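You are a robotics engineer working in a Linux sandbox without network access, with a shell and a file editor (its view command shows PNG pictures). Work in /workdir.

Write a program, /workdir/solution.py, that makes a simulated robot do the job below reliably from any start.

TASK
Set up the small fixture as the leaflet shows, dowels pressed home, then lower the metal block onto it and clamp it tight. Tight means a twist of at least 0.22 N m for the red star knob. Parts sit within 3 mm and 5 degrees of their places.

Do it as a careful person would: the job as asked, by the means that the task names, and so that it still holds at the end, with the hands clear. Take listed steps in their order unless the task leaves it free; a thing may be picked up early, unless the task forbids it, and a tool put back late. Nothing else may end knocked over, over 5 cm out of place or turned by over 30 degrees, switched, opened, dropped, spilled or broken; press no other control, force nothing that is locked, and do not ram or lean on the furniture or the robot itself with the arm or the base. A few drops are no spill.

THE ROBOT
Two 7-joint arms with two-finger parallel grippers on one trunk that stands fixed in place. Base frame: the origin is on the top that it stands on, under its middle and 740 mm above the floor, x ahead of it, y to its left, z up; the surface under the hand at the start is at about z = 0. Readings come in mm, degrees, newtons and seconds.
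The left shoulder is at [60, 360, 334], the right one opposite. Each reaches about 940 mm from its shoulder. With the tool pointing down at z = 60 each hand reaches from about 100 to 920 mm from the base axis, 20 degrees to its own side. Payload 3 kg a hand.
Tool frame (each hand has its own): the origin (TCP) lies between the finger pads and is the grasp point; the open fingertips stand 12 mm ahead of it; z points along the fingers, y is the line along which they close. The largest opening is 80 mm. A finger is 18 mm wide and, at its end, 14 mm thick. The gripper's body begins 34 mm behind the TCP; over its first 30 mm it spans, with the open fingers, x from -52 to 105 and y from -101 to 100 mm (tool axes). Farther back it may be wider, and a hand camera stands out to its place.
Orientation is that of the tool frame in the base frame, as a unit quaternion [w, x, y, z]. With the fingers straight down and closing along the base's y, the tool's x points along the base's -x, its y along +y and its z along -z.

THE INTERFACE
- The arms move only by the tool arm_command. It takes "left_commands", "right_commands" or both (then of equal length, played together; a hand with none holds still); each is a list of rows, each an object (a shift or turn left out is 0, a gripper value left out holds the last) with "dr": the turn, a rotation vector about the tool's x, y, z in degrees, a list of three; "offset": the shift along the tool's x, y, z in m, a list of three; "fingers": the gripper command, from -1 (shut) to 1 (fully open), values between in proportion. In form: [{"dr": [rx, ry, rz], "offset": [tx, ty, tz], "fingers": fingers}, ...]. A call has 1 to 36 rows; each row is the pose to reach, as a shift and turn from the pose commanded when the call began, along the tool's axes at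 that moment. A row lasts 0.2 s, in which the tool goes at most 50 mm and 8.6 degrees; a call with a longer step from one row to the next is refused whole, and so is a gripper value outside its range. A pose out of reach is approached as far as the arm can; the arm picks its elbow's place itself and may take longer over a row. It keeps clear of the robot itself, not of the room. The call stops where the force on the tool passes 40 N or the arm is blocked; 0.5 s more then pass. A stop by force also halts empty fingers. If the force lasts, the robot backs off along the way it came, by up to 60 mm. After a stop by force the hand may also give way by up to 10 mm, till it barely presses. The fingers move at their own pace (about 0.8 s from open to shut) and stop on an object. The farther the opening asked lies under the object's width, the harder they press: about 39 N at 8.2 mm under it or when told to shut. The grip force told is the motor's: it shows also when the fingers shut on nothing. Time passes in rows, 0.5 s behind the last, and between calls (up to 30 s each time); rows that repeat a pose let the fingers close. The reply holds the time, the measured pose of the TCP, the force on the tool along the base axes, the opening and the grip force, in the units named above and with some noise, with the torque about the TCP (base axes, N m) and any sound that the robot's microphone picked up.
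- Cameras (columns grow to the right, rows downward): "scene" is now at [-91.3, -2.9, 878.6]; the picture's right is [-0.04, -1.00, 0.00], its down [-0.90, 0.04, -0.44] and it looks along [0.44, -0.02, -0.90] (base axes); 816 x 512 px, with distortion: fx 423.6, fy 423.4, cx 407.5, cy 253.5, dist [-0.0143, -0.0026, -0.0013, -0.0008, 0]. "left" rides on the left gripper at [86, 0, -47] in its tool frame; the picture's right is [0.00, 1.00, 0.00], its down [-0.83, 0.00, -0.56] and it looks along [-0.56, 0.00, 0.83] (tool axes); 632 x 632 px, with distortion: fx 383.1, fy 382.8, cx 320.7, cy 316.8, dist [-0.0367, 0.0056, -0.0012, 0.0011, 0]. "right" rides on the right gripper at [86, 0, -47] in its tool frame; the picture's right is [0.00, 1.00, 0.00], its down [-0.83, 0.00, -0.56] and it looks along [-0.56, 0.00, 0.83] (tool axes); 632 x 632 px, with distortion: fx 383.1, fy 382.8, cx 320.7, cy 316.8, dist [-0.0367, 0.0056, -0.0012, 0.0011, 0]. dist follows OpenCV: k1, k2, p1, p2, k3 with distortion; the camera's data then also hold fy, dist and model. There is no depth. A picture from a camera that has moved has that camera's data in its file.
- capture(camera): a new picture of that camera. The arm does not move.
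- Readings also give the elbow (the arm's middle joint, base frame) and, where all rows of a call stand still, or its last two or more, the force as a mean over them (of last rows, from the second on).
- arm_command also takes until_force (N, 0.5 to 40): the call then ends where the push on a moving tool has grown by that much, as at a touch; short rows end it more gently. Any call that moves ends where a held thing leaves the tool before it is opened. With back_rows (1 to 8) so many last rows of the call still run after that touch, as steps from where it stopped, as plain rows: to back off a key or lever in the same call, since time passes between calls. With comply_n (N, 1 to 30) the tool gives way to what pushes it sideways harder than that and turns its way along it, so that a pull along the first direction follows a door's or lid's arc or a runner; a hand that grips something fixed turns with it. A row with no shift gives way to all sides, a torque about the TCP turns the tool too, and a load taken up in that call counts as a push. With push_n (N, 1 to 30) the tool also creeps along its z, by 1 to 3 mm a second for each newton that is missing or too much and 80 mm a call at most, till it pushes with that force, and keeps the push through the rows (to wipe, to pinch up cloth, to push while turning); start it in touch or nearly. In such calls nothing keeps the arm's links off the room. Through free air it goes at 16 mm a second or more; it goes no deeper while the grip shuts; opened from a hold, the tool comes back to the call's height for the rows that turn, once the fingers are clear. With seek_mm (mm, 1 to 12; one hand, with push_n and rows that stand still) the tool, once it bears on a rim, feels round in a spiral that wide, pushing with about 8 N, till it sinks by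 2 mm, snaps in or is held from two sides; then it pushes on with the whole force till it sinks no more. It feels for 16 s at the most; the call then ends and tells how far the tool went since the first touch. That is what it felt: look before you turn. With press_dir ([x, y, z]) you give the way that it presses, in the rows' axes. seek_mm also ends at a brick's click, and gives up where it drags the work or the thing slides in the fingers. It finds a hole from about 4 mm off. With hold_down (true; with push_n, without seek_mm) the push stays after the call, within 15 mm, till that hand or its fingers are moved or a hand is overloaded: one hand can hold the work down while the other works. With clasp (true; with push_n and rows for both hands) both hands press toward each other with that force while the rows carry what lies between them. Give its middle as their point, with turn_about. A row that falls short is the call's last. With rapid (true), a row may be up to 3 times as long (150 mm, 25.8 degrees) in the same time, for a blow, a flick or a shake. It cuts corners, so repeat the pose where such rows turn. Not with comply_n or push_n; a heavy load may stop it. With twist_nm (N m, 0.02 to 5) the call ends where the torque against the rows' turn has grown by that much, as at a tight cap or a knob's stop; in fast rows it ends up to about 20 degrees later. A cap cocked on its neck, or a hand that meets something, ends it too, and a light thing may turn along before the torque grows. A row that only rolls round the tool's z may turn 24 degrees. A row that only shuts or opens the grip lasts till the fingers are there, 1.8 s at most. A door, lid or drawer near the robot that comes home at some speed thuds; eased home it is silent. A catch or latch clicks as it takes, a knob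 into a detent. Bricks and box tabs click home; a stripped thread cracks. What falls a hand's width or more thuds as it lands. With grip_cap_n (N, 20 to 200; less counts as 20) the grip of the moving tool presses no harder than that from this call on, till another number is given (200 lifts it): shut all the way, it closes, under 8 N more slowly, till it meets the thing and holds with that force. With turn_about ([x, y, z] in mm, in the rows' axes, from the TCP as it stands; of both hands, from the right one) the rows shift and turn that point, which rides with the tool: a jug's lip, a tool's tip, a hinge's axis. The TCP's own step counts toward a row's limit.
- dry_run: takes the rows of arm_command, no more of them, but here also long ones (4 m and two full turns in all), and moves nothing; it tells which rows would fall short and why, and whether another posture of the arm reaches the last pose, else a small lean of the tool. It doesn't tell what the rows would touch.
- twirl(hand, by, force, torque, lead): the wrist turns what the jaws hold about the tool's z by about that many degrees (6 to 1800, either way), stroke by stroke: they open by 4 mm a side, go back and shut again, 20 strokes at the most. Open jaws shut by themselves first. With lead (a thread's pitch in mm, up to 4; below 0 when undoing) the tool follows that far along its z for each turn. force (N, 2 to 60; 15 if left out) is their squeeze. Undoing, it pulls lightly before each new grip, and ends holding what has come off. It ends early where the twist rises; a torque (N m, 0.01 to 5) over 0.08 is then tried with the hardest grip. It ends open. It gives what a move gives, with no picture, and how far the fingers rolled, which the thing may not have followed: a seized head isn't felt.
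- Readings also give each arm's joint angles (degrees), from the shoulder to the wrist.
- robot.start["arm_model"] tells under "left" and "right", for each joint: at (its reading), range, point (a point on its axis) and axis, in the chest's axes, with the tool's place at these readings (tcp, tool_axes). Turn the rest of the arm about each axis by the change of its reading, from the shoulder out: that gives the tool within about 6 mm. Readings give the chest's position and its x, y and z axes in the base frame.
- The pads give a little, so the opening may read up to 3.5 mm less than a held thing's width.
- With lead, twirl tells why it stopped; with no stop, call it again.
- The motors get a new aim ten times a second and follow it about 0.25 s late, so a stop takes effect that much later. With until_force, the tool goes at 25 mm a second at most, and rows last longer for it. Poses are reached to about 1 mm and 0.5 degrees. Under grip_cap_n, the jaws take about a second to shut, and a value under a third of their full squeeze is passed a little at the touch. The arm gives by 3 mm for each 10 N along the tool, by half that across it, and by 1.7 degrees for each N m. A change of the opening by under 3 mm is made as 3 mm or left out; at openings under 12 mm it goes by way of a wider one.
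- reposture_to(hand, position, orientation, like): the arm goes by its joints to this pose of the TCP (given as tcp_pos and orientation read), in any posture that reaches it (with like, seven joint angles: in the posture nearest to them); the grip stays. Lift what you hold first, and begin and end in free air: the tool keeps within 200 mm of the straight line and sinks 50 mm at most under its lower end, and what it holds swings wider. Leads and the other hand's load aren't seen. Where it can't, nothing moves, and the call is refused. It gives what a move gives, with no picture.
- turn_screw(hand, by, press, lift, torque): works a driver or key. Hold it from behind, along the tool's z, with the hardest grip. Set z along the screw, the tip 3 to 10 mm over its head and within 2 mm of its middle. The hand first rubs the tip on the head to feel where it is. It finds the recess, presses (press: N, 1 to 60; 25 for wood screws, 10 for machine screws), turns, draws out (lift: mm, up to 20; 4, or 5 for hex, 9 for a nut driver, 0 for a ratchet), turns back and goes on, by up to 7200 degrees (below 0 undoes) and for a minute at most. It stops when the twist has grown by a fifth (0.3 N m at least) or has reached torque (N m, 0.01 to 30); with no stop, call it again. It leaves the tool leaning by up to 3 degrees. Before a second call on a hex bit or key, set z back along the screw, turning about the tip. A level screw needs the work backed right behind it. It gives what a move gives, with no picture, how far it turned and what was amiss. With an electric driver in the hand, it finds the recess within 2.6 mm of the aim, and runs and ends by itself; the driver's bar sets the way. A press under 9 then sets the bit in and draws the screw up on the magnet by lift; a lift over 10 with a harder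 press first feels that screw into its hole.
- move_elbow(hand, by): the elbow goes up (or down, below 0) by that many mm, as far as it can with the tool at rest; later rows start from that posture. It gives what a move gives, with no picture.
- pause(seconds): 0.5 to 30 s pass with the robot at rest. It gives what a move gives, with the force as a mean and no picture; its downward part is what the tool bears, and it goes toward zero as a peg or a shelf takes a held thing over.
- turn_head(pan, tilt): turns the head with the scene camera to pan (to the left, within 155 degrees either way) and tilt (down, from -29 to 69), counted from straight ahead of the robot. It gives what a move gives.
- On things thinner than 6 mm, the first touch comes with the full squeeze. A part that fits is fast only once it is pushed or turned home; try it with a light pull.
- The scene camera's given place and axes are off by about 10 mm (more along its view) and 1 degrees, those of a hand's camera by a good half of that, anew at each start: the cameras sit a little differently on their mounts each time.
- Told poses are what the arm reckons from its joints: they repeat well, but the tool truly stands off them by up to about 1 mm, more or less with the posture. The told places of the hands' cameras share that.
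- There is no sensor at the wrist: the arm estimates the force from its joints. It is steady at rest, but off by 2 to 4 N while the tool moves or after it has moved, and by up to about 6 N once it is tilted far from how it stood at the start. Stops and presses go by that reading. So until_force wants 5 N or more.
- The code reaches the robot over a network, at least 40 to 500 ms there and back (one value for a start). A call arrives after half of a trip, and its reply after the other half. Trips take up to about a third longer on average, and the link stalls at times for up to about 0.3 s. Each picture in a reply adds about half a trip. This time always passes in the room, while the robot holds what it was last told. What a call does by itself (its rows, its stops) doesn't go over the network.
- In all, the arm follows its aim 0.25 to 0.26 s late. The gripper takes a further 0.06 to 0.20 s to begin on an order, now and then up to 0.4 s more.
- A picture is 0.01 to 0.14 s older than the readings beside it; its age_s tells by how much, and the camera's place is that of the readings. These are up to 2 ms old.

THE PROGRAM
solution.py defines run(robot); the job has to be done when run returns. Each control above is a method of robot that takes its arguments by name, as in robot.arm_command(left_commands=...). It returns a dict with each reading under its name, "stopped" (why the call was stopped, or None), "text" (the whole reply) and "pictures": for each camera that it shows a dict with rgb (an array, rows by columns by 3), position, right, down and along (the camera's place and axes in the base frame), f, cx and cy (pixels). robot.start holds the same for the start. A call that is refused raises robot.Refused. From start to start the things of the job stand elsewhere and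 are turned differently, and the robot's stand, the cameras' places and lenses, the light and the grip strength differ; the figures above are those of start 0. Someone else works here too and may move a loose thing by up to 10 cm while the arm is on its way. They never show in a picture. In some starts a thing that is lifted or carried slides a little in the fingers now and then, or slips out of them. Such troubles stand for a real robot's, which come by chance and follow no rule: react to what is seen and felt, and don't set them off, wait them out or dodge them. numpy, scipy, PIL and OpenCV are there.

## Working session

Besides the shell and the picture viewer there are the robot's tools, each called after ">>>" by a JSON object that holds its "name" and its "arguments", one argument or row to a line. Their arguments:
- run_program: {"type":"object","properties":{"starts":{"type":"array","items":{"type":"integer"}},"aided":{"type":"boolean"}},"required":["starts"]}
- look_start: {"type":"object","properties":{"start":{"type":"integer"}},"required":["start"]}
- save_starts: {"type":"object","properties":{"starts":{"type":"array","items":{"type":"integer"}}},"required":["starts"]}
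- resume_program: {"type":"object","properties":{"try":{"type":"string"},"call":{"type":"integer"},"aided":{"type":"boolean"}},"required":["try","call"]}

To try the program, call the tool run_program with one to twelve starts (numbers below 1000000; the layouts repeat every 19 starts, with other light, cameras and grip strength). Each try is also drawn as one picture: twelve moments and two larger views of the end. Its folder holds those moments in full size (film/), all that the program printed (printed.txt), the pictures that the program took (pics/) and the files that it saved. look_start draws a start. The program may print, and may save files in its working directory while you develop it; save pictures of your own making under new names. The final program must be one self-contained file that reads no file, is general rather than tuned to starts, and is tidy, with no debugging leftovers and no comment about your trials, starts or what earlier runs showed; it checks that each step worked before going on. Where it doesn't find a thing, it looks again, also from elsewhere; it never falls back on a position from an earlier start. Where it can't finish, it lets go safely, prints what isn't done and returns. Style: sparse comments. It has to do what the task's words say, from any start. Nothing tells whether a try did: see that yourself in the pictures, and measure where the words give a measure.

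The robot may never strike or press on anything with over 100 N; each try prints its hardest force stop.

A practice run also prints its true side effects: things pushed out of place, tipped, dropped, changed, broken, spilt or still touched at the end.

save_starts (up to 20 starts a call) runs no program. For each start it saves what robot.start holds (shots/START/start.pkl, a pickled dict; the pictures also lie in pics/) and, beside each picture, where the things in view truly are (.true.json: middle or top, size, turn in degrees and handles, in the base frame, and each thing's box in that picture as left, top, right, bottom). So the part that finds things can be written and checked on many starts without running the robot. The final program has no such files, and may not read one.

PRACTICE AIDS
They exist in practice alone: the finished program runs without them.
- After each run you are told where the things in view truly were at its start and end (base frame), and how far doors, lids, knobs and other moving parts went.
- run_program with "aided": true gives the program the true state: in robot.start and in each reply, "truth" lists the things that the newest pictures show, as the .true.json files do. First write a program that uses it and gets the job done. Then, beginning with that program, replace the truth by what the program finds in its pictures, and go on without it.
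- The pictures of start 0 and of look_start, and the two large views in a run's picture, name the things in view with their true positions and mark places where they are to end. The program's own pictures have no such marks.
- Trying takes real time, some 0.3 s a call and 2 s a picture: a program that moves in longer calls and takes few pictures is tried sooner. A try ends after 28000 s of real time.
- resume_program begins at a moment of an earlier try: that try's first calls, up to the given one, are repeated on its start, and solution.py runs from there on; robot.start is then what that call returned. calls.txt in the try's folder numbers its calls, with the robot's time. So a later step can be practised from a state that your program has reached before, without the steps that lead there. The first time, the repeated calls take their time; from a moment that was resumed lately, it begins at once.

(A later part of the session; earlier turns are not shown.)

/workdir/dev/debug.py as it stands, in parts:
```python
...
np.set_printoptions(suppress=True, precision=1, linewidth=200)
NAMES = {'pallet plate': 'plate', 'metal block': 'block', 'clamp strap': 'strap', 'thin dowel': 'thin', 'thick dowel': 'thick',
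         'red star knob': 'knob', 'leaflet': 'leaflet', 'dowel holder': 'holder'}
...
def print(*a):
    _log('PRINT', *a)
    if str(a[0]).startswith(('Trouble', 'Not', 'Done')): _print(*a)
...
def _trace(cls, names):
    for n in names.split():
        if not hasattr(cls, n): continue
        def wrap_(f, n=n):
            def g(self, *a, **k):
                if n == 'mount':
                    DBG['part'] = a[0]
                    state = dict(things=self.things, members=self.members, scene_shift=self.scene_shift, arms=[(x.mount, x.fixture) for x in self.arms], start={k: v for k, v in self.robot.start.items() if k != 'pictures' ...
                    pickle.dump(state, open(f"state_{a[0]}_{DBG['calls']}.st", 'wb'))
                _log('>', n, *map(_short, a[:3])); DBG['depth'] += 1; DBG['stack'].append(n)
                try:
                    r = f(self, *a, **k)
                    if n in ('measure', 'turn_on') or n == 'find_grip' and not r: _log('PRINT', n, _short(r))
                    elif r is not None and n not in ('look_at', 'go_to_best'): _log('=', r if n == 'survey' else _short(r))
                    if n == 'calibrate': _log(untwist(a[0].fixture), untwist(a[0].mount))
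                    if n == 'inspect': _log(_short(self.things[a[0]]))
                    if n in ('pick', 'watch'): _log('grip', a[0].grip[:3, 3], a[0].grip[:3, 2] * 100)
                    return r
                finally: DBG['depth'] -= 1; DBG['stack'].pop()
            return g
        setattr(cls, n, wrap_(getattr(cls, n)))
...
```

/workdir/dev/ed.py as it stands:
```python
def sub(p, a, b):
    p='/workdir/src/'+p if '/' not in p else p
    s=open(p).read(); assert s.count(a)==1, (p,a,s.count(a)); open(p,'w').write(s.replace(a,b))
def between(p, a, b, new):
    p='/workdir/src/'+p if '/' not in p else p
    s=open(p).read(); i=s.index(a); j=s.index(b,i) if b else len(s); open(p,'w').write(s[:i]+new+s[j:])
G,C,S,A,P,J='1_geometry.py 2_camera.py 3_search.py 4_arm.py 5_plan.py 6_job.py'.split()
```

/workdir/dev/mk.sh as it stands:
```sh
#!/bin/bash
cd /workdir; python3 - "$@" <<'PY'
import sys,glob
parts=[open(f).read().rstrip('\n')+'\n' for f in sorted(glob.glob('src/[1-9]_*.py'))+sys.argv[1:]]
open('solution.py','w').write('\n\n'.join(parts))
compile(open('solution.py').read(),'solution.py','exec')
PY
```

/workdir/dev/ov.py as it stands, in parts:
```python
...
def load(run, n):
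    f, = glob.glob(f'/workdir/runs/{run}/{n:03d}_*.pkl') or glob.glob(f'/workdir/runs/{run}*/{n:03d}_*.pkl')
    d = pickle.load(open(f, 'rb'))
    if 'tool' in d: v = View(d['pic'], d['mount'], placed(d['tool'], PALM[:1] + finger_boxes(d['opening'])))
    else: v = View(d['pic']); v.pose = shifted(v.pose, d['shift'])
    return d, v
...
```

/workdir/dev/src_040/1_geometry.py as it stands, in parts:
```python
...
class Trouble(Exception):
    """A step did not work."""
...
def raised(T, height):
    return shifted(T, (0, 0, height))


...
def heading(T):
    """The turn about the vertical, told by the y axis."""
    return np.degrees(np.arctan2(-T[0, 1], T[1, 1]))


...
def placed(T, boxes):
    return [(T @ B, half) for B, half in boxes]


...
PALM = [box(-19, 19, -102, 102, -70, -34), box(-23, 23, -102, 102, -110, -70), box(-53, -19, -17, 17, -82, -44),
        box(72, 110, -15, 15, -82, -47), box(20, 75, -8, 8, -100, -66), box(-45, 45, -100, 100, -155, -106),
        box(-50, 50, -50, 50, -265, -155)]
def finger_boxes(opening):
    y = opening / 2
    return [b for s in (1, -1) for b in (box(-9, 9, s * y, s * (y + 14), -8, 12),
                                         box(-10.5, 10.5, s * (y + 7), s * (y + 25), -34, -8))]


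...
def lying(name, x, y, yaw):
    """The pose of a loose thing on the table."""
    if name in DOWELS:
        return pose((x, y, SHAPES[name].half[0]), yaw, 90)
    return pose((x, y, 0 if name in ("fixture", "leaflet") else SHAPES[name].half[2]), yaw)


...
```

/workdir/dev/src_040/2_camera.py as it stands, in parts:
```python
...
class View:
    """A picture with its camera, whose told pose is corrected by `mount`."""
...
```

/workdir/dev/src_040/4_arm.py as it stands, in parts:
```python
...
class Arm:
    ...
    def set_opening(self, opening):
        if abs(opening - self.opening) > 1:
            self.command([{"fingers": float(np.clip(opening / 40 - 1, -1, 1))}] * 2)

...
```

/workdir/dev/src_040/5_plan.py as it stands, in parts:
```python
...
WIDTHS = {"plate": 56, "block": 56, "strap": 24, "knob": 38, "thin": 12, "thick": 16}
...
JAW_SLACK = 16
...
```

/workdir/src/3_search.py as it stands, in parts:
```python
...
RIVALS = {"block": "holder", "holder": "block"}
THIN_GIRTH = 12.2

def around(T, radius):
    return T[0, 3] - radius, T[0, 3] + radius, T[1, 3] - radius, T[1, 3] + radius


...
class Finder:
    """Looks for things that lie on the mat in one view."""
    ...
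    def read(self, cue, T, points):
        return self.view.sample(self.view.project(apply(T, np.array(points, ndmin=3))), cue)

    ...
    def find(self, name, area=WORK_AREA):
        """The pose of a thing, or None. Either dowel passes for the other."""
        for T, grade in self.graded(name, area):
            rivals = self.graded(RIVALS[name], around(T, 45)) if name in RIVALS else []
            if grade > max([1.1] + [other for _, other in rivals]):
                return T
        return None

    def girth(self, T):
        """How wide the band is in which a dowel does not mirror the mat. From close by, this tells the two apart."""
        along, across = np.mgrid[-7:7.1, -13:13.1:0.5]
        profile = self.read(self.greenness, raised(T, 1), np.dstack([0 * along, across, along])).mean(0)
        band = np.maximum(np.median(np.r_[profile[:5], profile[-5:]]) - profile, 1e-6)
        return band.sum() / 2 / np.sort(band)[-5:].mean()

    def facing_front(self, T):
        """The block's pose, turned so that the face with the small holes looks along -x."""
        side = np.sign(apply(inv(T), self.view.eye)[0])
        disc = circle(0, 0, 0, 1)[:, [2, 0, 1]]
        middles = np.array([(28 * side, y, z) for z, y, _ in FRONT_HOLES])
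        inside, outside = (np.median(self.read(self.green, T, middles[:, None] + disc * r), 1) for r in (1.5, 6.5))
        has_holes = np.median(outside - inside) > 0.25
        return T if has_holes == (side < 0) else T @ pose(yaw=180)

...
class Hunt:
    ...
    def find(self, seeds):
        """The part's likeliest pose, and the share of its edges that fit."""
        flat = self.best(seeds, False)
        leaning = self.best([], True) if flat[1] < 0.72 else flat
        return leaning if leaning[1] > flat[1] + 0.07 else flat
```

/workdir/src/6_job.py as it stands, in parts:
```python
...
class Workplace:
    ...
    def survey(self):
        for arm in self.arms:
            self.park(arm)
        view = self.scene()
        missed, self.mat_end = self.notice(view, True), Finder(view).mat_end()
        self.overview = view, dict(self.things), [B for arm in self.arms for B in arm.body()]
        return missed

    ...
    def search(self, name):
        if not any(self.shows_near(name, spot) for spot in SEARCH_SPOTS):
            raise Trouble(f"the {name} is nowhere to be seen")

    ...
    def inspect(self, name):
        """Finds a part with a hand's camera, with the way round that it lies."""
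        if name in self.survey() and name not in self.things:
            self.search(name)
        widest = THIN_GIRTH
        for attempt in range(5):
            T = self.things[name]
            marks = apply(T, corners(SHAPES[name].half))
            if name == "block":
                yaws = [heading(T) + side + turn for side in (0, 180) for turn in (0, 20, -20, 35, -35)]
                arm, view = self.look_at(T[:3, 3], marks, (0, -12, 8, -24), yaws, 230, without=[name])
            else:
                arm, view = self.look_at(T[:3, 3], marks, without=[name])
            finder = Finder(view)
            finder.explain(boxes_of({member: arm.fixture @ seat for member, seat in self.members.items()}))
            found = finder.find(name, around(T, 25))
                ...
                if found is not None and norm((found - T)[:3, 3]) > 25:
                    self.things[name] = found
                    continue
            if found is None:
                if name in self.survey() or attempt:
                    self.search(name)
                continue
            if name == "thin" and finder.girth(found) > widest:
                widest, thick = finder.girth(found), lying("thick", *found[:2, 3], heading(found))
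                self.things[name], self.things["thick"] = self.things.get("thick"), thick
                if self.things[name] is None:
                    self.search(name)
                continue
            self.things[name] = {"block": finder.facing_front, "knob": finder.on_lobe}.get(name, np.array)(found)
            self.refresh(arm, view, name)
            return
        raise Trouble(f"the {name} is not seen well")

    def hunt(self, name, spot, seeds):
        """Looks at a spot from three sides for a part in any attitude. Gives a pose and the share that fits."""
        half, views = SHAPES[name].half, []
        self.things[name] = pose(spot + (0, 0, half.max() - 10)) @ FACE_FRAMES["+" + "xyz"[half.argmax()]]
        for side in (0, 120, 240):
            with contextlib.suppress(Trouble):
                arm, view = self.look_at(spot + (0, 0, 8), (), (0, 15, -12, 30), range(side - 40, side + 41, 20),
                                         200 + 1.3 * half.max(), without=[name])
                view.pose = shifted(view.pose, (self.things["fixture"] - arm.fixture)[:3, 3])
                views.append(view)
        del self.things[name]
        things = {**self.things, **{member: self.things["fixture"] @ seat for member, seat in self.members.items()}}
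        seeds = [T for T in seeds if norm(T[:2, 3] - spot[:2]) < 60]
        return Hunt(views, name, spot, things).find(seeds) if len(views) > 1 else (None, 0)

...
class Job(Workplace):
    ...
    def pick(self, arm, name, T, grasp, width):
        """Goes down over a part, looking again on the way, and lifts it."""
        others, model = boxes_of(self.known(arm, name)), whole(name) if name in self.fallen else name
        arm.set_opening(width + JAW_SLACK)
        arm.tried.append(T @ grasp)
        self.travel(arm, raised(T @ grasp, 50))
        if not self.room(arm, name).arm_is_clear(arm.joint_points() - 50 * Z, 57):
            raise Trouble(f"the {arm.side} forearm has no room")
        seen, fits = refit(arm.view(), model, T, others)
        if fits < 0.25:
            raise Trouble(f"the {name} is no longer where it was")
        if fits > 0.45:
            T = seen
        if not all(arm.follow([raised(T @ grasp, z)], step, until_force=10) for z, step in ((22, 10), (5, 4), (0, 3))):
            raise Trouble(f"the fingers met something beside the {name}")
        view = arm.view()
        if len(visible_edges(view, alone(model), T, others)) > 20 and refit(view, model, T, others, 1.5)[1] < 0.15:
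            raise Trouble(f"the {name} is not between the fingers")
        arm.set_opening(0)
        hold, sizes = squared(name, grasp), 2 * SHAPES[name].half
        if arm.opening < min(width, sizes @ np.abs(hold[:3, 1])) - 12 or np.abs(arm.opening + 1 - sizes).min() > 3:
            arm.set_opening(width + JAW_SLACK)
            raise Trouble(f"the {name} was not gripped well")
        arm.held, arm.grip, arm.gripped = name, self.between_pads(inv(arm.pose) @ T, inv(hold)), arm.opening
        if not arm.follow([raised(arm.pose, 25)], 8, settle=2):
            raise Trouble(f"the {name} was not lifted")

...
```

```bash
cd /workdir && PYTHONPATH=dev python3 - <<'E'
from ed import *
between(S,'    def girth(self, T):','    def facing_front','''    def girth(self, T):
        """How wide the band is in which a dowel does not mirror the mat; zero unless the mat shows on both sides."""
        along, across = np.mgrid[-7:7.1, -13:13.1:0.5]
        points = np.dstack([0 * along, across, along])
        profile, foreign = (self.read(cue, raised(T, 1), points).mean(0) for cue in (self.greenness, self.foreign))
        band = np.maximum(np.median(np.r_[profile[:5], profile[-5:]]) - profile, 1e-6)
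        return band.sum() / 2 / np.sort(band)[-5:].mean() * (foreign[[0, -1]].max() < 0.35)

''')
between(J,'                widest, thick = finder.girth','                continue\n            self.things[name] = {"block"','''                widest = finder.girth(found)
                self.swap_dowels(found)
''')
sub(J,'''        if name in self.survey() and name not in self.things:
            self.search(name)
        widest = THIN_GIRTH
        for attempt in range(5):
''','''        self.survey()
        widest = THIN_GIRTH
        for attempt in range(5):
            if name not in self.things:
                self.search(name)
''')
sub(J,'''    def hunt(self, name, spot, seeds):''','''    def swap_dowels(self, T):
        """Notes that the dowel at T, which passed for the thin one, is the thick one."""
        poses = {"thick": T, "thin": self.things.get("thick")}
        del self.things["thin"]
        self.things.update({name: lying(name, *P[:2, 3], heading(P)) for name, P in poses.items() if P is not None})

    def hunt(self, name, spot, seeds):''')
sub(J,'''            arm.set_opening(width + JAW_SLACK)
            raise Trouble(f"the {name} was not gripped well")''','''            if name == "thin" and abs(arm.opening + 1 - WIDTHS["thick"]) < 1.5:
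                self.swap_dowels(T)
            arm.set_opening(width + JAW_SLACK)
            raise Trouble(f"the {name} was not gripped well")''')
E
dev/mk.sh dev/debug.py; cat > dev/t61.py <<'E'
# girth of dowels in all logged inspect pictures
from ov import *
N={'thin dowel':'thin','thick dowel':'thick'}
res={'thin':[],'thick':[]}
for f in sorted(glob.glob('/workdir/runs/0[34][0-9]_*/*_inspect.pkl')):
    d=pickle.load(open(f,'rb'))
    if 'thin' in d['members'] or 'plate' not in d['members'] or 'thin' not in d['things']: continue
    v=View(d['pic'], d['mount'], placed(d['tool'], PALM[:1] + finger_boxes(d['opening'])))
    fi=Finder(v); T=fi.find('thin',around(d['things']['thin'],25))
    if T is None: continue
    tr=[N[t['name']] for t in d['truth'] or [] if t['name'] in N and norm(np.array(t['centre'])-T[:3,3])<10]
    if tr: res[tr[0]].append((round(float(fi.girth(T)),1),f[14:33]))
for k,v in res.items(): print(k,sorted(x for x,_ in v),[f for x,f in v if x==0])
E
cd dev; python3 t61.py
```

```text
thin [0.0, 0.0, 0.0, 0.0, 0.0, 0.0, 0.0, 0.0, 0.0, 0.0, 0.0, 0.0, 0.0, 0.0, 0.0, 0.0, 0.0, 9.4, 9.5, 9.6, 9.6, 9.6, 9.6, 9.7, 9.7, 9.7, 9.7, 9.7, 9.7, 9.7, 9.7, 9.7, 9.8, 9.8, 9.8, 9.8, 9.8, 9.8, 9.8, 9.8, 9.9, 9.9, 9.9, 9.9, 9.9, 9.9, 9.9, 9.9, 9.9, 9.9, 9.9, 9.9, 9.9, 10.0, 10.0, 10.0, 10.0, 10.0, 10.0, 10.0, 10.1, 10.1, 10.1, 10.1, 10.1, 10.1, 10.1, 10.1, 10.1, 10.1, 10.1, 10.2, 10.2, 10.2, 10.2, 10.3, 10.4, 10.4, 10.4, 10.4, 10.4, 10.4, 10.4, 10.5, 10.5, 10.6, 10.6, 10.6, 10.6, 10.7, 10.8] ['038_start66/048_l_i', '040_start65/038_l_i', '040_start65/044_l_i', '040_start65/046_l_i', '040_start65/054_l_i', '040_start65/062_l_i', '040_start65/074_l_i', '040_start65/076_l_i', '040_start65/082_l_i', '041_start65/017_l_i', '041_start65/019_l_i', '041_start65/037_l_i', '042_start65/017_l_i',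 '042_start65/029_l_i', '042_start65/039_l_i', '042_start65/056_l_i', '042_start65/066_l_i']
thick [12.4, 12.4, 12.4, 12.4, 12.4, 12.4, 12.4, 12.4, 12.5, 12.5, 12.5, 12.6, 12.7, 12.7, 12.7, 12.7, 12.7, 12.8, 12.8, 12.8, 12.8, 12.8, 12.8, 12.8, 12.9, 12.9, 13.0, 13.0, 13.0, 13.1, 13.2, 13.8, 13.9] []
```

```bash
cd /workdir && sed -i 's/^THIN_GIRTH = 12.2/THIN_GIRTH = 11.6/' src/3_search.py && dev/mk.sh dev/debug.py
```

```text
(no output)
```

>>> {"name": "resume_program", "arguments": {
  "try": "040_start65",
  "call": 174,
  "aided": true
}}

```text
start 65: the program ran to its end; ended at 1863 s after 681 calls; force stops 0; side effects: none; picture: runs/043_start65/film.png
truly, at the start (base frame, mm): pallet plate middle [254.0, 324.0, 9.0], turned -164.0 degrees; metal block middle [237.0, -273.0, 29.0], turned 59.0 degrees; clamp strap middle [390.0, -306.0, 6.0], turned -46.0 degrees; thin dowel middle [389.0, 305.0, 6.0], turned -118.0 degrees; thick dowel middle [349.0, 117.0, 8.0], turned 151.0 degrees; red star knob middle [496.0, -272.0, 12.0], turned 96.0 degrees; leaflet middle [631.0, -35.0, 133.0], turned -90.0 degrees; dowel holder middle [415.0, 170.0, 8.0], turned -90.0 degrees
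truly, at the end (base frame, mm): pallet plate middle [325.0, -50.0, 59.0], turned -90.0 degrees; metal block middle [237.0, -273.0, 29.0], turned 59.0 degrees; clamp strap middle [390.0, -306.0, 6.0], turned -46.0 degrees; thin dowel middle [624.0, 181.0, 8.0], turned -46.0 degrees; thick dowel middle [349.0, 117.0, 8.0], turned 151.0 degrees; red star knob middle [496.0, -272.0, 12.0], turned 96.0 degrees
Trouble: the thin cannot be taken the right way
Trouble: the thin is nowhere to be seen
Trouble: the thin is nowhere to be seen
Trouble: the thin cannot be set right
Trouble: the thin cannot be taken the right way
Trouble: the thin cannot be taken the right way
Trouble: the thin cannot be taken the right way
Trouble: the thin cannot be taken the right way
Not done: pressing the thin dowel home, pressing the thick dowel home, lowering the block, laying the strap on, tightening the knob
```

```bash
cd /workdir && echo "/workdir/runs/040_start78/state_plate_355.st plate" > dev/resume.txt
```

```text
(no output)
```

>>> {"name": "resume_program", "arguments": {
  "try": "040_start78",
  "call": 355,
  "aided": true
}}

```text
start 78: the program ran to its end; ended at 2859 s after 755 calls; force stops 0; side effects: none; picture: runs/044_start78/film.png
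truly, at the start (base frame, mm): pallet plate middle [245.0, 259.0, 9.0], turned 41.0 degrees; metal block middle [147.0, -57.0, 29.0], turned 180.0 degrees; clamp strap middle [179.0, -253.0, 6.0], turned 63.0 degrees; thin dowel middle [301.0, 420.0, 6.0], turned 106.0 degrees; thick dowel middle [168.0, 54.0, 8.0], turned -172.0 degrees; red star knob middle [405.0, -249.0, 12.0], turned 110.0 degrees; leaflet middle [623.0, -6.0, 133.0], turned -88.0 degrees; dowel holder middle [415.0, 270.0, 8.0], turned -90.0 degrees
truly, at the end (base frame, mm): pallet plate middle [325.0, 50.0, 59.0], turned -90.0 degrees; metal block middle [326.0, 50.0, 97.0], turned -90.0 degrees; clamp strap middle [380.0, 50.0, 132.0], turned -90.0 degrees; red star knob middle [387.0, 50.0, 150.0], turned -53.0 degrees
Trouble: the left arm was stopped on its way: stopped in row 6 (left hand): the held thing left the tool; the commanded pose is now the measured one
Done: the block is clamped.
```

```bash
cd /workdir; for s in 109 77 79; do echo == $s; grep -n -B5 -A3 -iE "passed|over 40|force on the tool (was|passes|passed)|backed off|blocked" runs/040_start$s/log.txt | cut -c1-260 | head -24; done
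```

```text
== 109
331-   #279 t670 arm_co l [325.6 -82.7  98.6] f [ 0.2  0.6 11.8] o 0.0 q [ 23  22  34 133 -25  30 -44]  
332-   #280 t671 arm_co l [325.5 -82.8  98.2] f [ 0.1  0.4 12.4] o 0.0 q [ 23  22  34 133 -25  30 -44]  
333-   #281 t673 arm_co l [325.3 -83.   96.7] f [ 0.   0.4 14.4] o 0.0 q [ 23  23  34 133 -25  30 -44]  
334-   #282 t675 arm_co l [325.4 -82.9  95.9] f [ 0.1  0.7 14.8] o 0.0 q [ 23  23  33 133 -25  30 -43]  
335-   #283 t676 arm_co l [325.4 -82.8  94.6] f [ 0.1  0.9 15.4] o 0.0 q [ 23  23  33 133 -26  29 -43]  heard: snap
336:   #284 t678 arm_co l [325.4 -82.3  94.2] f [ 0.3 -0.6  1.1] o 6.2 q [ 23  23  33 133 -26  29 -43]  stopped in row 3 (left hand): the force on the tool passed its limit at 40 N (the readings are from after the stop); the commanded pose is now the measured 
337-   #285 t680 arm_co l [325.2 -82.5 133.7] f [ 0.8 -1.8 -1.5] o 0.0 q [ 20  17  38 134 -19  34 -48]  
338- > mount block
339-  > bring block
== 77
464-    grip [ 0.7 -0.6  4.1] [   0.8   -0.  -100. ]
465-   #363 t709 arm_co r [387.1 -50.1 186.6] f [-1.   0.7 -0.9] o 38.5 q [ -30  -10   75  146   15   37 -148] {'until_force': 12} 
466-   #364 t710 arm_co r [387.8 -50.8 181. ] f [-0.7  0.3 -1.6] o 38.5 q [ -32   -8   77  146   13   36 -147] {'until_force': 12} 
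467-   #365 t711 arm_co r [386.7 -50.1 177.2] f [-1.1  2.1 -1.2] o 38.5 q [ -34   -6   79  146   11   36 -145] {'until_force': 12} 
468-   #366 t713 arm_co r [386.6 -50.2 172.7] f [-2.   1.4  0.5] o 38.5 q [ -38   -5   82  146    9   35 -143] {'until_force': 10} stopped in row 5 (right hand): TOUCH
469:   #367 t717 arm_co r [385.8 -50.3 161.9] f [ 1.4  4.4 -6.7] o 38.5 q [ -38    5   81  147   -8   33 -131] {'push_n': 8, 'seek_mm': 4, 'press_dir': [-0.0, -0.0, 1.0000000000000002]} the right tool went since the first touch: [-1.1, -0.3, -10.8] | stopped i
470-   #368 t718 arm_co r [385.8 -50.3 161.9] f [ 1.7  4.5 -7.1] o 38.5 q [ -38    4   81  147   -8   32 -131] {'until_force': 10} stopped in row 2 (right hand): TOUCH
471-   = <[ 62.    0.  157.5] y180.0>
472-  > let_go right
== 79
628-    = <[ 324.1 -150.9    0.2] y0.7>
629-    grip [ 0.8 -0.4  3.5] [   2.6    0.  -100. ]
630-   #527 t1025 arm_co r [ 386.1 -149.5  185.8] f [ 0.3  0.  -0.4] o 38.4 q [-22 -21  58 156  29  41  11] {'until_force': 12} 
631-   #528 t1026 arm_co r [ 386.7 -149.6  180.1] f [-0.4  0.2  0.1] o 38.4 q [-23 -20  59 155  28  40  12] {'until_force': 12} 
632-   #529 t1028 arm_co r [ 386.7 -149.5  177.5] f [-0.4  0.1  0.5] o 38.4 q [-23 -19  59 156  28  39  12] {'until_force': 12} 
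633:   #530 t1031 arm_co r [ 387.4 -150.1  161.4] f [-0.1  0.5  0.8] o 38.4 q [-25 -15  62 156  25  34  13] {'until_force': 10} stopped in row 13 (right hand): the force on the tool passed its limit at 40 N (the readings are from after the stop); the commanded
634-   = <[ 62.    0.  157.4] y-0.0>
635-  > let_go right
636-   #531 t1032 arm_co r [ 387.4 -150.1  161.4] f [-0.3  0.6  0.7] o 48.4 q [-25 -15  62 156  25  34  13]  
```

```bash
cd /workdir && grep -h "passed its limit" runs/03[148]_*/log.txt runs/040_*/log.txt | sed -E 's/ +/ /g; s/q \[[^]]*\]//; s/the readings are from.*//; s/.press_dir.: [^]]*\]//' | cut -c1-220; grep -h "seek_mm" runs/03[148]_*/log.txt runs/040_*/log.txt | wc -l;  for f in runs/03[148]_*/log.txt runs/040_*/log.txt; do grep -H "seek_mm" $f | sed -E 's/ +/ /g; s/q \[[^]]*\]//; s/.press_dir.: [^]]*\]//; s/runs.//; s/.log.txt//' | cut -c1-240; done
```

```text
 #529 t1054 arm_co l [385.4 50.4 160.7] f [ 0. 0.7 -0.4] o 38.5  {'until_force': 10} stopped in row 13 (left hand): the force on the tool passed its limit at 40 N (
 #246 t581 arm_co r [473.4 63.3 14.5] f [-0.9 -1.1 -3.2] o 0.4  {'push_n': 8, } stopped in row 12 (right hand): the force on the tool passed its limit at 40 N (
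 #102 t274 arm_co r [357.3 128.7 25.9] f [ 1.9 -0.6 -0.4] o 0.1  {'push_n': 8, } stopped in row 33 (right hand): the force on the tool passed its limit at 40 N (
 #241 t446 arm_co r [ 272.7 -225.5 88.4] f [-0.3 3. -7.5] o 56.0  stopped in row 29 (right hand): the force on the tool passed its limit at 40 N (
 PRINT Trouble: the right arm was stopped on its way: stopped in row 29 (right hand): the force on the tool passed its limit at 40 N (
 #246 t452 arm_co r [ 256.4 -241.4 88. ] f [-0.8 2. -8.4] o 56.0  stopped in row 7 (right hand): the force on the tool passed its limit at 40 N (
 PRINT Trouble: the right arm was stopped on its way: stopped in row 7 (right hand): the force on the tool passed its limit at 40 N (
 #251 t458 arm_co r [ 257.6 -241. 87.6] f [ 0.6 1.5 -4. ] o 56.0  stopped in row 7 (right hand): the force on the tool passed its limit at 40 N (
 PRINT Trouble: the right arm was stopped on its way: stopped in row 7 (right hand): the force on the tool passed its limit at 40 N (
 #256 t464 arm_co r [ 257.1 -241. 87.8] f [-0.2 -0.2 -7.9] o 56.0  stopped in row 7 (right hand): the force on the tool passed its limit at 40 N (
 PRINT Trouble: the right arm was stopped on its way: stopped in row 7 (right hand): the force on the tool passed its limit at 40 N (
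 #258 t466 arm_co r [ 257.9 -239.5 86.8] f [0.5 0.6 2.4] o 56.0  stopped in row 4 (right hand): the force on the tool passed its limit at 46 N (
 #260 t468 arm_co r [ 258. -240.8 87.1] f [-0.2 1.6 -1. ] o 66.1  stopped in row 1 (right hand): the force on the tool passed its limit at 40 N (
 #284 t678 arm_co l [325.4 -82.3 94.2] f [ 0.3 -0.6 1.1] o 6.2  stopped in row 3 (left hand): the force on the tool passed its limit at 40 N (
 #367 t717 arm_co r [385.8 -50.3 161.9] f [ 1.4 4.4 -6.7] o 38.5  {'push_n': 8, 'seek_mm': 4, } the right tool went since the first touch: [-1.1, -0.3, -10.8] | stopped in row 3 (right hand): the force on the tool passed
 #530 t1031 arm_co r [ 387.4 -150.1 161.4] f [-0.1 0.5 0.8] o 38.4  {'until_force': 10} stopped in row 13 (right hand): the force on the tool passed its limit at 40 N (
8
031_start38: #348 t688 arm_co l [387. 0.3 162. ] f [ 1.1 -0.7 1.8] o 38.3  {'push_n': 8, 'seek_mm': 4, } the left tool went since the first touch: [-0.7, 0.2, -11.1] | stopped in row 3 (left hand): it sank and bears again, or is held from t
031_start43: #333 t722 arm_co r [ 386.8 -100.2 161.2] f [-1.6 -2.2 0.8] o 38.4  {'push_n': 8, 'seek_mm': 4, } the right tool went since the first touch: [-0.7, -0.5, -10.9] | stopped in row 3 (right hand): it sank and bears again, or is hel
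031_start48: #379 t889 arm_co l [335.6 -0.2 161.6] f [ 0.1 -0.2 -0.1] o 38.4  {'push_n': 8, 'seek_mm': 4, } the left tool went since the first touch: [0.0, 0.0, 0.0] | stopped in row 3 (left hand): it sank and bears again, or is held from t
031_start56: #365 t695 arm_co l [386.3 50. 161.2] f [-1.2 -0.2 1.1] o 38.4  {'push_n': 8, 'seek_mm': 4, } the left tool went since the first touch: [0.0, 0.0, 0.0] | stopped in row 3 (left hand): it sank and bears again, or is held from two
034_start63: #165 t333 arm_co r [268.1 39.5 83.6] f [-1.7 1.5 -2.6] o 10.4  {'push_n': 8, 'seek_mm': 4, } the right tool went since the first touch: [0.2, 0.1, -3.4] | stopped in row 3 (right hand): it sank and bears again, or is held from 
038_start69: #217 t475 arm_co l [277.5 -56.9 83.6] f [-2. -4.8 6.8] o 10.3  {'push_n': 8, 'seek_mm': 4, } the left tool went since the first touch: [1.4, 2.0, -5.9]
040_start75: #569 t1135 arm_co l [385.8 49.9 161.9] f [-1.6 0.1 -0.9] o 38.5  {'push_n': 8, 'seek_mm': 4, } the left tool went since the first touch: [-0.9, 0.5, -10.5] | stopped in row 3 (left hand): it sank and bears again, or is held fro
040_start77: #367 t717 arm_co r [385.8 -50.3 161.9] f [ 1.4 4.4 -6.7] o 38.5  {'push_n': 8, 'seek_mm': 4, } the right tool went since the first touch: [-1.1, -0.3, -10.8] | stopped in row 3 (right hand): the force on the tool passed its lim
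```

```bash
cd /workdir && dev/mk.sh dev/debug.py && cp -r src dev/src_045
```

```text
(no output)
```

>>> {"name": "run_program", "arguments": {
  "starts": [83,84,85,86,87,88,89,91,92,93,94,95],
  "aided": true
}}

```text
start 83: the program ran to its end; ended at 1093 s after 503 calls; force stops 0; side effects: none; picture: runs/045_start83/film.png
truly, at the start (base frame, mm): pallet plate middle [224.0, 247.0, 9.0], turned 134.0 degrees; metal block middle [198.0, -63.0, 29.0], turned 104.0 degrees; clamp strap middle [409.0, -387.0, 6.0], turned -65.0 degrees; thin dowel middle [488.0, 181.0, 6.0], turned 111.0 degrees; thick dowel middle [312.0, 120.0, 8.0], turned 20.0 degrees; red star knob middle [299.0, -225.0, 12.0], turned 30.0 degrees; leaflet middle [584.0, -116.0, 133.0], turned -95.0 degrees; dowel holder middle [415.0, 170.0, 8.0], turned -90.0 degrees
truly, at the end (base frame, mm): pallet plate middle [325.0, -50.0, 59.0], turned -90.0 degrees; metal block middle [325.0, -49.0, 97.0], turned -90.0 degrees; clamp strap middle [379.0, -50.0, 132.0], turned -90.0 degrees; red star knob middle [387.0, -50.0, 150.0], turned -128.0 degrees
Trouble: the thin was not gripped well
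Trouble: the right arm was stopped on its way: stopped in row 9 (right hand): the held thing left the tool; the commanded pose is now the measured one
Done: the block is clamped.

start 84: the program ran to its end; ended at 899 s after 400 calls; force stops 0; side effects: none; picture: runs/045_start84/film.png
truly, at the start (base frame, mm): pallet plate middle [254.0, 324.0, 9.0], turned -164.0 degrees; metal block middle [237.0, -273.0, 29.0], turned 59.0 degrees; clamp strap middle [390.0, -306.0, 6.0], turned -46.0 degrees; thin dowel middle [389.0, 305.0, 6.0], turned -118.0 degrees; thick dowel middle [349.0, 117.0, 8.0], turned 151.0 degrees; red star knob middle [496.0, -272.0, 12.0], turned 96.0 degrees; leaflet middle [631.0, -35.0, 133.0], turned -90.0 degrees; dowel holder middle [415.0, 170.0, 8.0], turned -90.0 degrees
truly, at the end (base frame, mm): pallet plate middle [325.0, -50.0, 59.0], turned -90.0 degrees; metal block middle [325.0, -50.0, 97.0], turned -90.0 degrees; clamp strap middle [380.0, -50.0, 132.0], turned -90.0 degrees; red star knob middle [387.0, -50.0, 150.0], turned -163.0 degrees
Done: the block is clamped.

start 85: the program ran to its end; ended at 962 s after 416 calls; force stops 0; side effects: none; picture: runs/045_start85/film.png
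truly, at the start (base frame, mm): pallet plate middle [124.0, 135.0, 9.0], turned -158.0 degrees; metal block middle [124.0, -136.0, 29.0], turned 171.0 degrees; clamp strap middle [445.0, -322.0, 6.0], turned -162.0 degrees; thin dowel middle [442.0, 173.0, 6.0], turned 157.0 degrees; thick dowel middle [287.0, 338.0, 8.0], turned 83.0 degrees; red star knob middle [264.0, -212.0, 12.0], turned 113.0 degrees; leaflet middle [604.0, 91.0, 133.0], turned -86.0 degrees; dowel holder middle [415.0, 270.0, 8.0], turned -90.0 degrees
truly, at the end (base frame, mm): pallet plate middle [325.0, 50.0, 59.0], turned -90.0 degrees; metal block middle [325.0, 50.0, 97.0], turned -90.0 degrees; clamp strap middle [380.0, 50.0, 132.0], turned -90.0 degrees; red star knob middle [387.0, 50.0, 150.0], turned -172.0 degrees
Done: the block is clamped.

start 86: the program ran to its end; ended at 1076 s after 451 calls; force stops 0; side effects: none; picture: runs/045_start86/film.png
truly, at the start (base frame, mm): pallet plate middle [180.0, 201.0, 9.0], turned 161.0 degrees; metal block middle [83.0, -196.0, 29.0], turned -130.0 degrees; clamp strap middle [344.0, -240.0, 6.0], turned -97.0 degrees; thin dowel middle [312.0, 399.0, 6.0], turned -95.0 degrees; thick dowel middle [295.0, 190.0, 8.0], turned 59.0 degrees; red star knob middle [444.0, -191.0, 12.0], turned -41.0 degrees; leaflet middle [515.0, 89.0, 133.0], turned -90.0 degrees; dowel holder middle [365.0, 220.0, 8.0], turned -90.0 degrees
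truly, at the end (base frame, mm): 
Trouble: the left arm was stopped on its way: stopped in row 8 (left hand): the held thing left the tool; the commanded pose is now the measured one
Trouble: the knob cannot be set right
Trouble: the knob cannot be set right
Trouble: the knob cannot be taken the right way
Trouble: the knob cannot be set right
Trouble: the knob cannot be set right
Trouble: the knob cannot be set right
Not done: tightening the knob

start 87: the program ran to its end; ended at 1036 s after 459 calls; force stops 0; side effects: none; picture: runs/045_start87/film.png
truly, at the start (base frame, mm): pallet plate middle [155.0, 179.0, 9.0], turned -104.0 degrees; metal block middle [219.0, -314.0, 29.0], turned -59.0 degrees; clamp strap middle [353.0, -403.0, 6.0], turned 81.0 degrees; thin dowel middle [478.0, -48.0, 6.0], turned 128.0 degrees; thick dowel middle [476.0, 54.0, 8.0], turned 0.0 degrees; red star knob middle [560.0, -438.0, 12.0], turned -4.0 degrees; leaflet middle [612.0, -81.0, 133.0], turned -92.0 degrees; dowel holder middle [415.0, 120.0, 8.0], turned -90.0 degrees
truly, at the end (base frame, mm): pallet plate middle [325.0, -100.0, 59.0], turned -90.0 degrees; metal block middle [326.0, -100.0, 97.0], turned -90.0 degrees; clamp strap middle [380.0, -100.0, 132.0], turned -90.0 degrees; red star knob middle [387.0, -100.0, 150.0], turned 119.0 degrees
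Done: the block is clamped.

start 88: the program ran to its end; ended at 1128 s after 493 calls; force stops 0; side effects: none; picture: runs/045_start88/film.png
truly, at the start (base frame, mm): pallet plate middle [128.0, 173.0, 9.0], turned 113.0 degrees; metal block middle [397.0, -334.0, 29.0], turned -43.0 degrees; clamp strap middle [232.0, -291.0, 6.0], turned -124.0 degrees; thin dowel middle [169.0, -112.0, 6.0], turned 163.0 degrees; thick dowel middle [304.0, 74.0, 8.0], turned -41.0 degrees; red star knob middle [250.0, -482.0, 12.0], turned 168.0 degrees; leaflet middle [567.0, -115.0, 133.0], turned -90.0 degrees; dowel holder middle [365.0, 120.0, 8.0], turned -90.0 degrees
truly, at the end (base frame, mm): pallet plate middle [275.0, -100.0, 59.0], turned -90.0 degrees; metal block middle [275.0, -100.0, 97.0], turned -90.0 degrees; clamp strap middle [330.0, -100.0, 132.0], turned -90.0 degrees; red star knob middle [337.0, -100.0, 150.0], turned 13.0 degrees
Done: the block is clamped.

start 89: the program ran to its end; ended at 2818 s after 1131 calls; force stops 0; side effects: none; picture: runs/045_start89/film.png
truly, at the start (base frame, mm): pallet plate middle [160.0, 114.0, 9.0], turned 64.0 degrees; metal block middle [452.0, -390.0, 29.0], turned -89.0 degrees; clamp strap middle [289.0, -302.0, 6.0], turned 9.0 degrees; thin dowel middle [359.0, 199.0, 6.0], turned 75.0 degrees; thick dowel middle [374.0, -55.0, 8.0], turned 22.0 degrees; leaflet middle [524.0, -100.0, 133.0], turned -90.0 degrees; dowel holder middle [315.0, 120.0, 8.0], turned -90.0 degrees
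truly, at the end (base frame, mm): pallet plate middle [225.0, -100.0, 59.0], turned -90.0 degrees; metal block middle [225.0, -99.0, 97.0], turned -90.0 degrees; clamp strap middle [280.0, -100.0, 132.0], turned -90.0 degrees; red star knob middle [287.0, -100.0, 150.0], turned 47.0 degrees
Trouble: the plate does not sit in the fingers
Trouble: the thick is no longer where it was
Trouble: the thick cannot be taken the right way
Trouble: the block does not go home
Trouble: the knob was not lifted
Trouble: the knob is nowhere to be seen
Trouble: the knob is nowhere to be seen
Trouble: the knob is nowhere to be seen
Done: the block is clamped.

start 91: the program ran to its end; ended at 1130 s after 463 calls; force stops 0; side effects: none; picture: runs/045_start91/film.png
truly, at the start (base frame, mm): pallet plate middle [294.0, 335.0, 9.0], turned -85.0 degrees; metal block middle [180.0, -50.0, 29.0], turned 62.0 degrees; clamp strap middle [263.0, -259.0, 6.0], turned 111.0 degrees; thin dowel middle [397.0, 384.0, 6.0], turned 58.0 degrees; thick dowel middle [227.0, 80.0, 8.0], turned -90.0 degrees; red star knob middle [433.0, -175.0, 12.0], turned -29.0 degrees; leaflet middle [597.0, 52.0, 133.0], turned -90.0 degrees; dowel holder middle [415.0, 270.0, 8.0], turned -90.0 degrees
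truly, at the end (base frame, mm): pallet plate middle [325.0, 50.0, 59.0], turned -90.0 degrees; metal block middle [325.0, 50.0, 97.0], turned -90.0 degrees; clamp strap middle [380.0, 50.0, 132.0], turned -90.0 degrees; red star knob middle [387.0, 50.0, 150.0], turned 117.0 degrees
Trouble: the plate is no longer where it was
Done: the block is clamped.

start 92: the program ran to its end; ended at 982 s after 410 calls; force stops 0; side effects: none; picture: runs/045_start92/film.png
truly, at the start (base frame, mm): pallet plate middle [240.0, 300.0, 9.0], turned 124.0 degrees; metal block middle [237.0, -141.0, 29.0], turned 10.0 degrees; clamp strap middle [392.0, -323.0, 6.0], turned 27.0 degrees; thin dowel middle [324.0, 181.0, 6.0], turned 21.0 degrees; thick dowel middle [469.0, 20.0, 8.0], turned -48.0 degrees; red star knob middle [362.0, -119.0, 12.0], turned 143.0 degrees; dowel holder middle [415.0, 270.0, 8.0], turned -90.0 degrees; leaflet middle [630.0, 44.0, 133.0], turned -90.0 degrees
truly, at the end (base frame, mm): pallet plate middle [325.0, 50.0, 59.0], turned -90.0 degrees; metal block middle [325.0, 50.0, 97.0], turned -90.0 degrees; clamp strap middle [380.0, 49.0, 132.0], turned -90.0 degrees; red star knob middle [387.0, 50.0, 150.0], turned -18.0 degrees
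Done: the block is clamped.

start 93: the program ran to its end; ended at 948 s after 453 calls; force stops 0; side effects: none; picture: runs/045_start93/film.png
truly, at the start (base frame, mm): pallet plate middle [178.0, 44.0, 9.0], turned -101.0 degrees; metal block middle [207.0, -205.0, 29.0], turned 65.0 degrees; clamp strap middle [275.0, -396.0, 6.0], turned 41.0 degrees; thin dowel middle [495.0, 132.0, 6.0], turned 82.0 degrees; thick dowel middle [556.0, 199.0, 8.0], turned 32.0 degrees; red star knob middle [473.0, -155.0, 12.0], turned 91.0 degrees; leaflet middle [623.0, -94.0, 133.0], turned -92.0 degrees; dowel holder middle [415.0, 170.0, 8.0], turned -90.0 degrees
truly, at the end (base frame, mm): pallet plate middle [325.0, -50.0, 59.0], turned -90.0 degrees; metal block middle [325.0, -50.0, 97.0], turned -90.0 degrees; clamp strap middle [380.0, -50.0, 132.0], turned -90.0 degrees; red star knob middle [387.0, -50.0, 150.0], turned 86.0 degrees
Trouble: the thick is no longer where it was
Done: the block is clamped.

start 94: the program ran to its end; ended at 1467 s after 606 calls; force stops 0; side effects: none; picture: runs/045_start94/film.png
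truly, at the start (base frame, mm): pallet plate middle [254.0, 244.0, 9.0], turned 136.0 degrees; metal block middle [301.0, -301.0, 29.0], turned -138.0 degrees; clamp strap middle [337.0, -166.0, 6.0], turned -147.0 degrees; thin dowel middle [187.0, 65.0, 6.0], turned 0.0 degrees; thick dowel middle [377.0, 187.0, 8.0], turned 28.0 degrees; red star knob middle [257.0, -102.0, 12.0], turned -45.0 degrees; leaflet middle [580.0, 190.0, 133.0], turned -98.0 degrees; dowel holder middle [415.0, 270.0, 8.0], turned -90.0 degrees
truly, at the end (base frame, mm): pallet plate middle [325.0, 50.0, 59.0], turned -90.0 degrees; metal block middle [325.0, 50.0, 97.0], turned -90.0 degrees; clamp strap middle [380.0, 50.0, 132.0], turned -90.0 degrees; red star knob middle [387.0, 50.0, 150.0], turned 20.0 degrees
Trouble: the thin is no longer where it was
Trouble: the right arm was stopped on its way: stopped in row 5 (right hand): the held thing left the tool; the commanded pose is now the measured one
Trouble: the right arm was stopped on its way: stopped in row 10 (right hand): the held thing left the tool; the commanded pose is now the measured one
Done: the block is clamped.

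start 95: the program ran to its end; ended at 1096 s after 449 calls; force stops 0; side effects: none; picture: runs/045_start95/film.png
truly, at the start (base frame, mm): pallet plate middle [293.0, 360.0, 9.0], turned 145.0 degrees; metal block middle [273.0, -206.0, 29.0], turned -56.0 degrees; clamp strap middle [477.0, 23.0, 6.0], turned -171.0 degrees; thin dowel middle [211.0, 139.0, 6.0], turned 12.0 degrees; thick dowel middle [354.0, 168.0, 8.0], turned -37.0 degrees; red star knob middle [366.0, -381.0, 12.0], turned 69.0 degrees; leaflet middle [621.0, -70.0, 133.0], turned -88.0 degrees; dowel holder middle [415.0, 220.0, 8.0], turned -90.0 degrees
truly, at the end (base frame, mm): pallet plate middle [325.0, 0.0, 59.0], turned -90.0 degrees; metal block middle [324.0, 0.0, 97.0], turned -90.0 degrees; clamp strap middle [380.0, 0.0, 132.0], turned -90.0 degrees; red star knob middle [387.0, 0.0, 150.0], turned -89.0 degrees
Trouble: the strap cannot be taken the right way
Trouble: the knob is no longer where it was
Done: the block is clamped.
```

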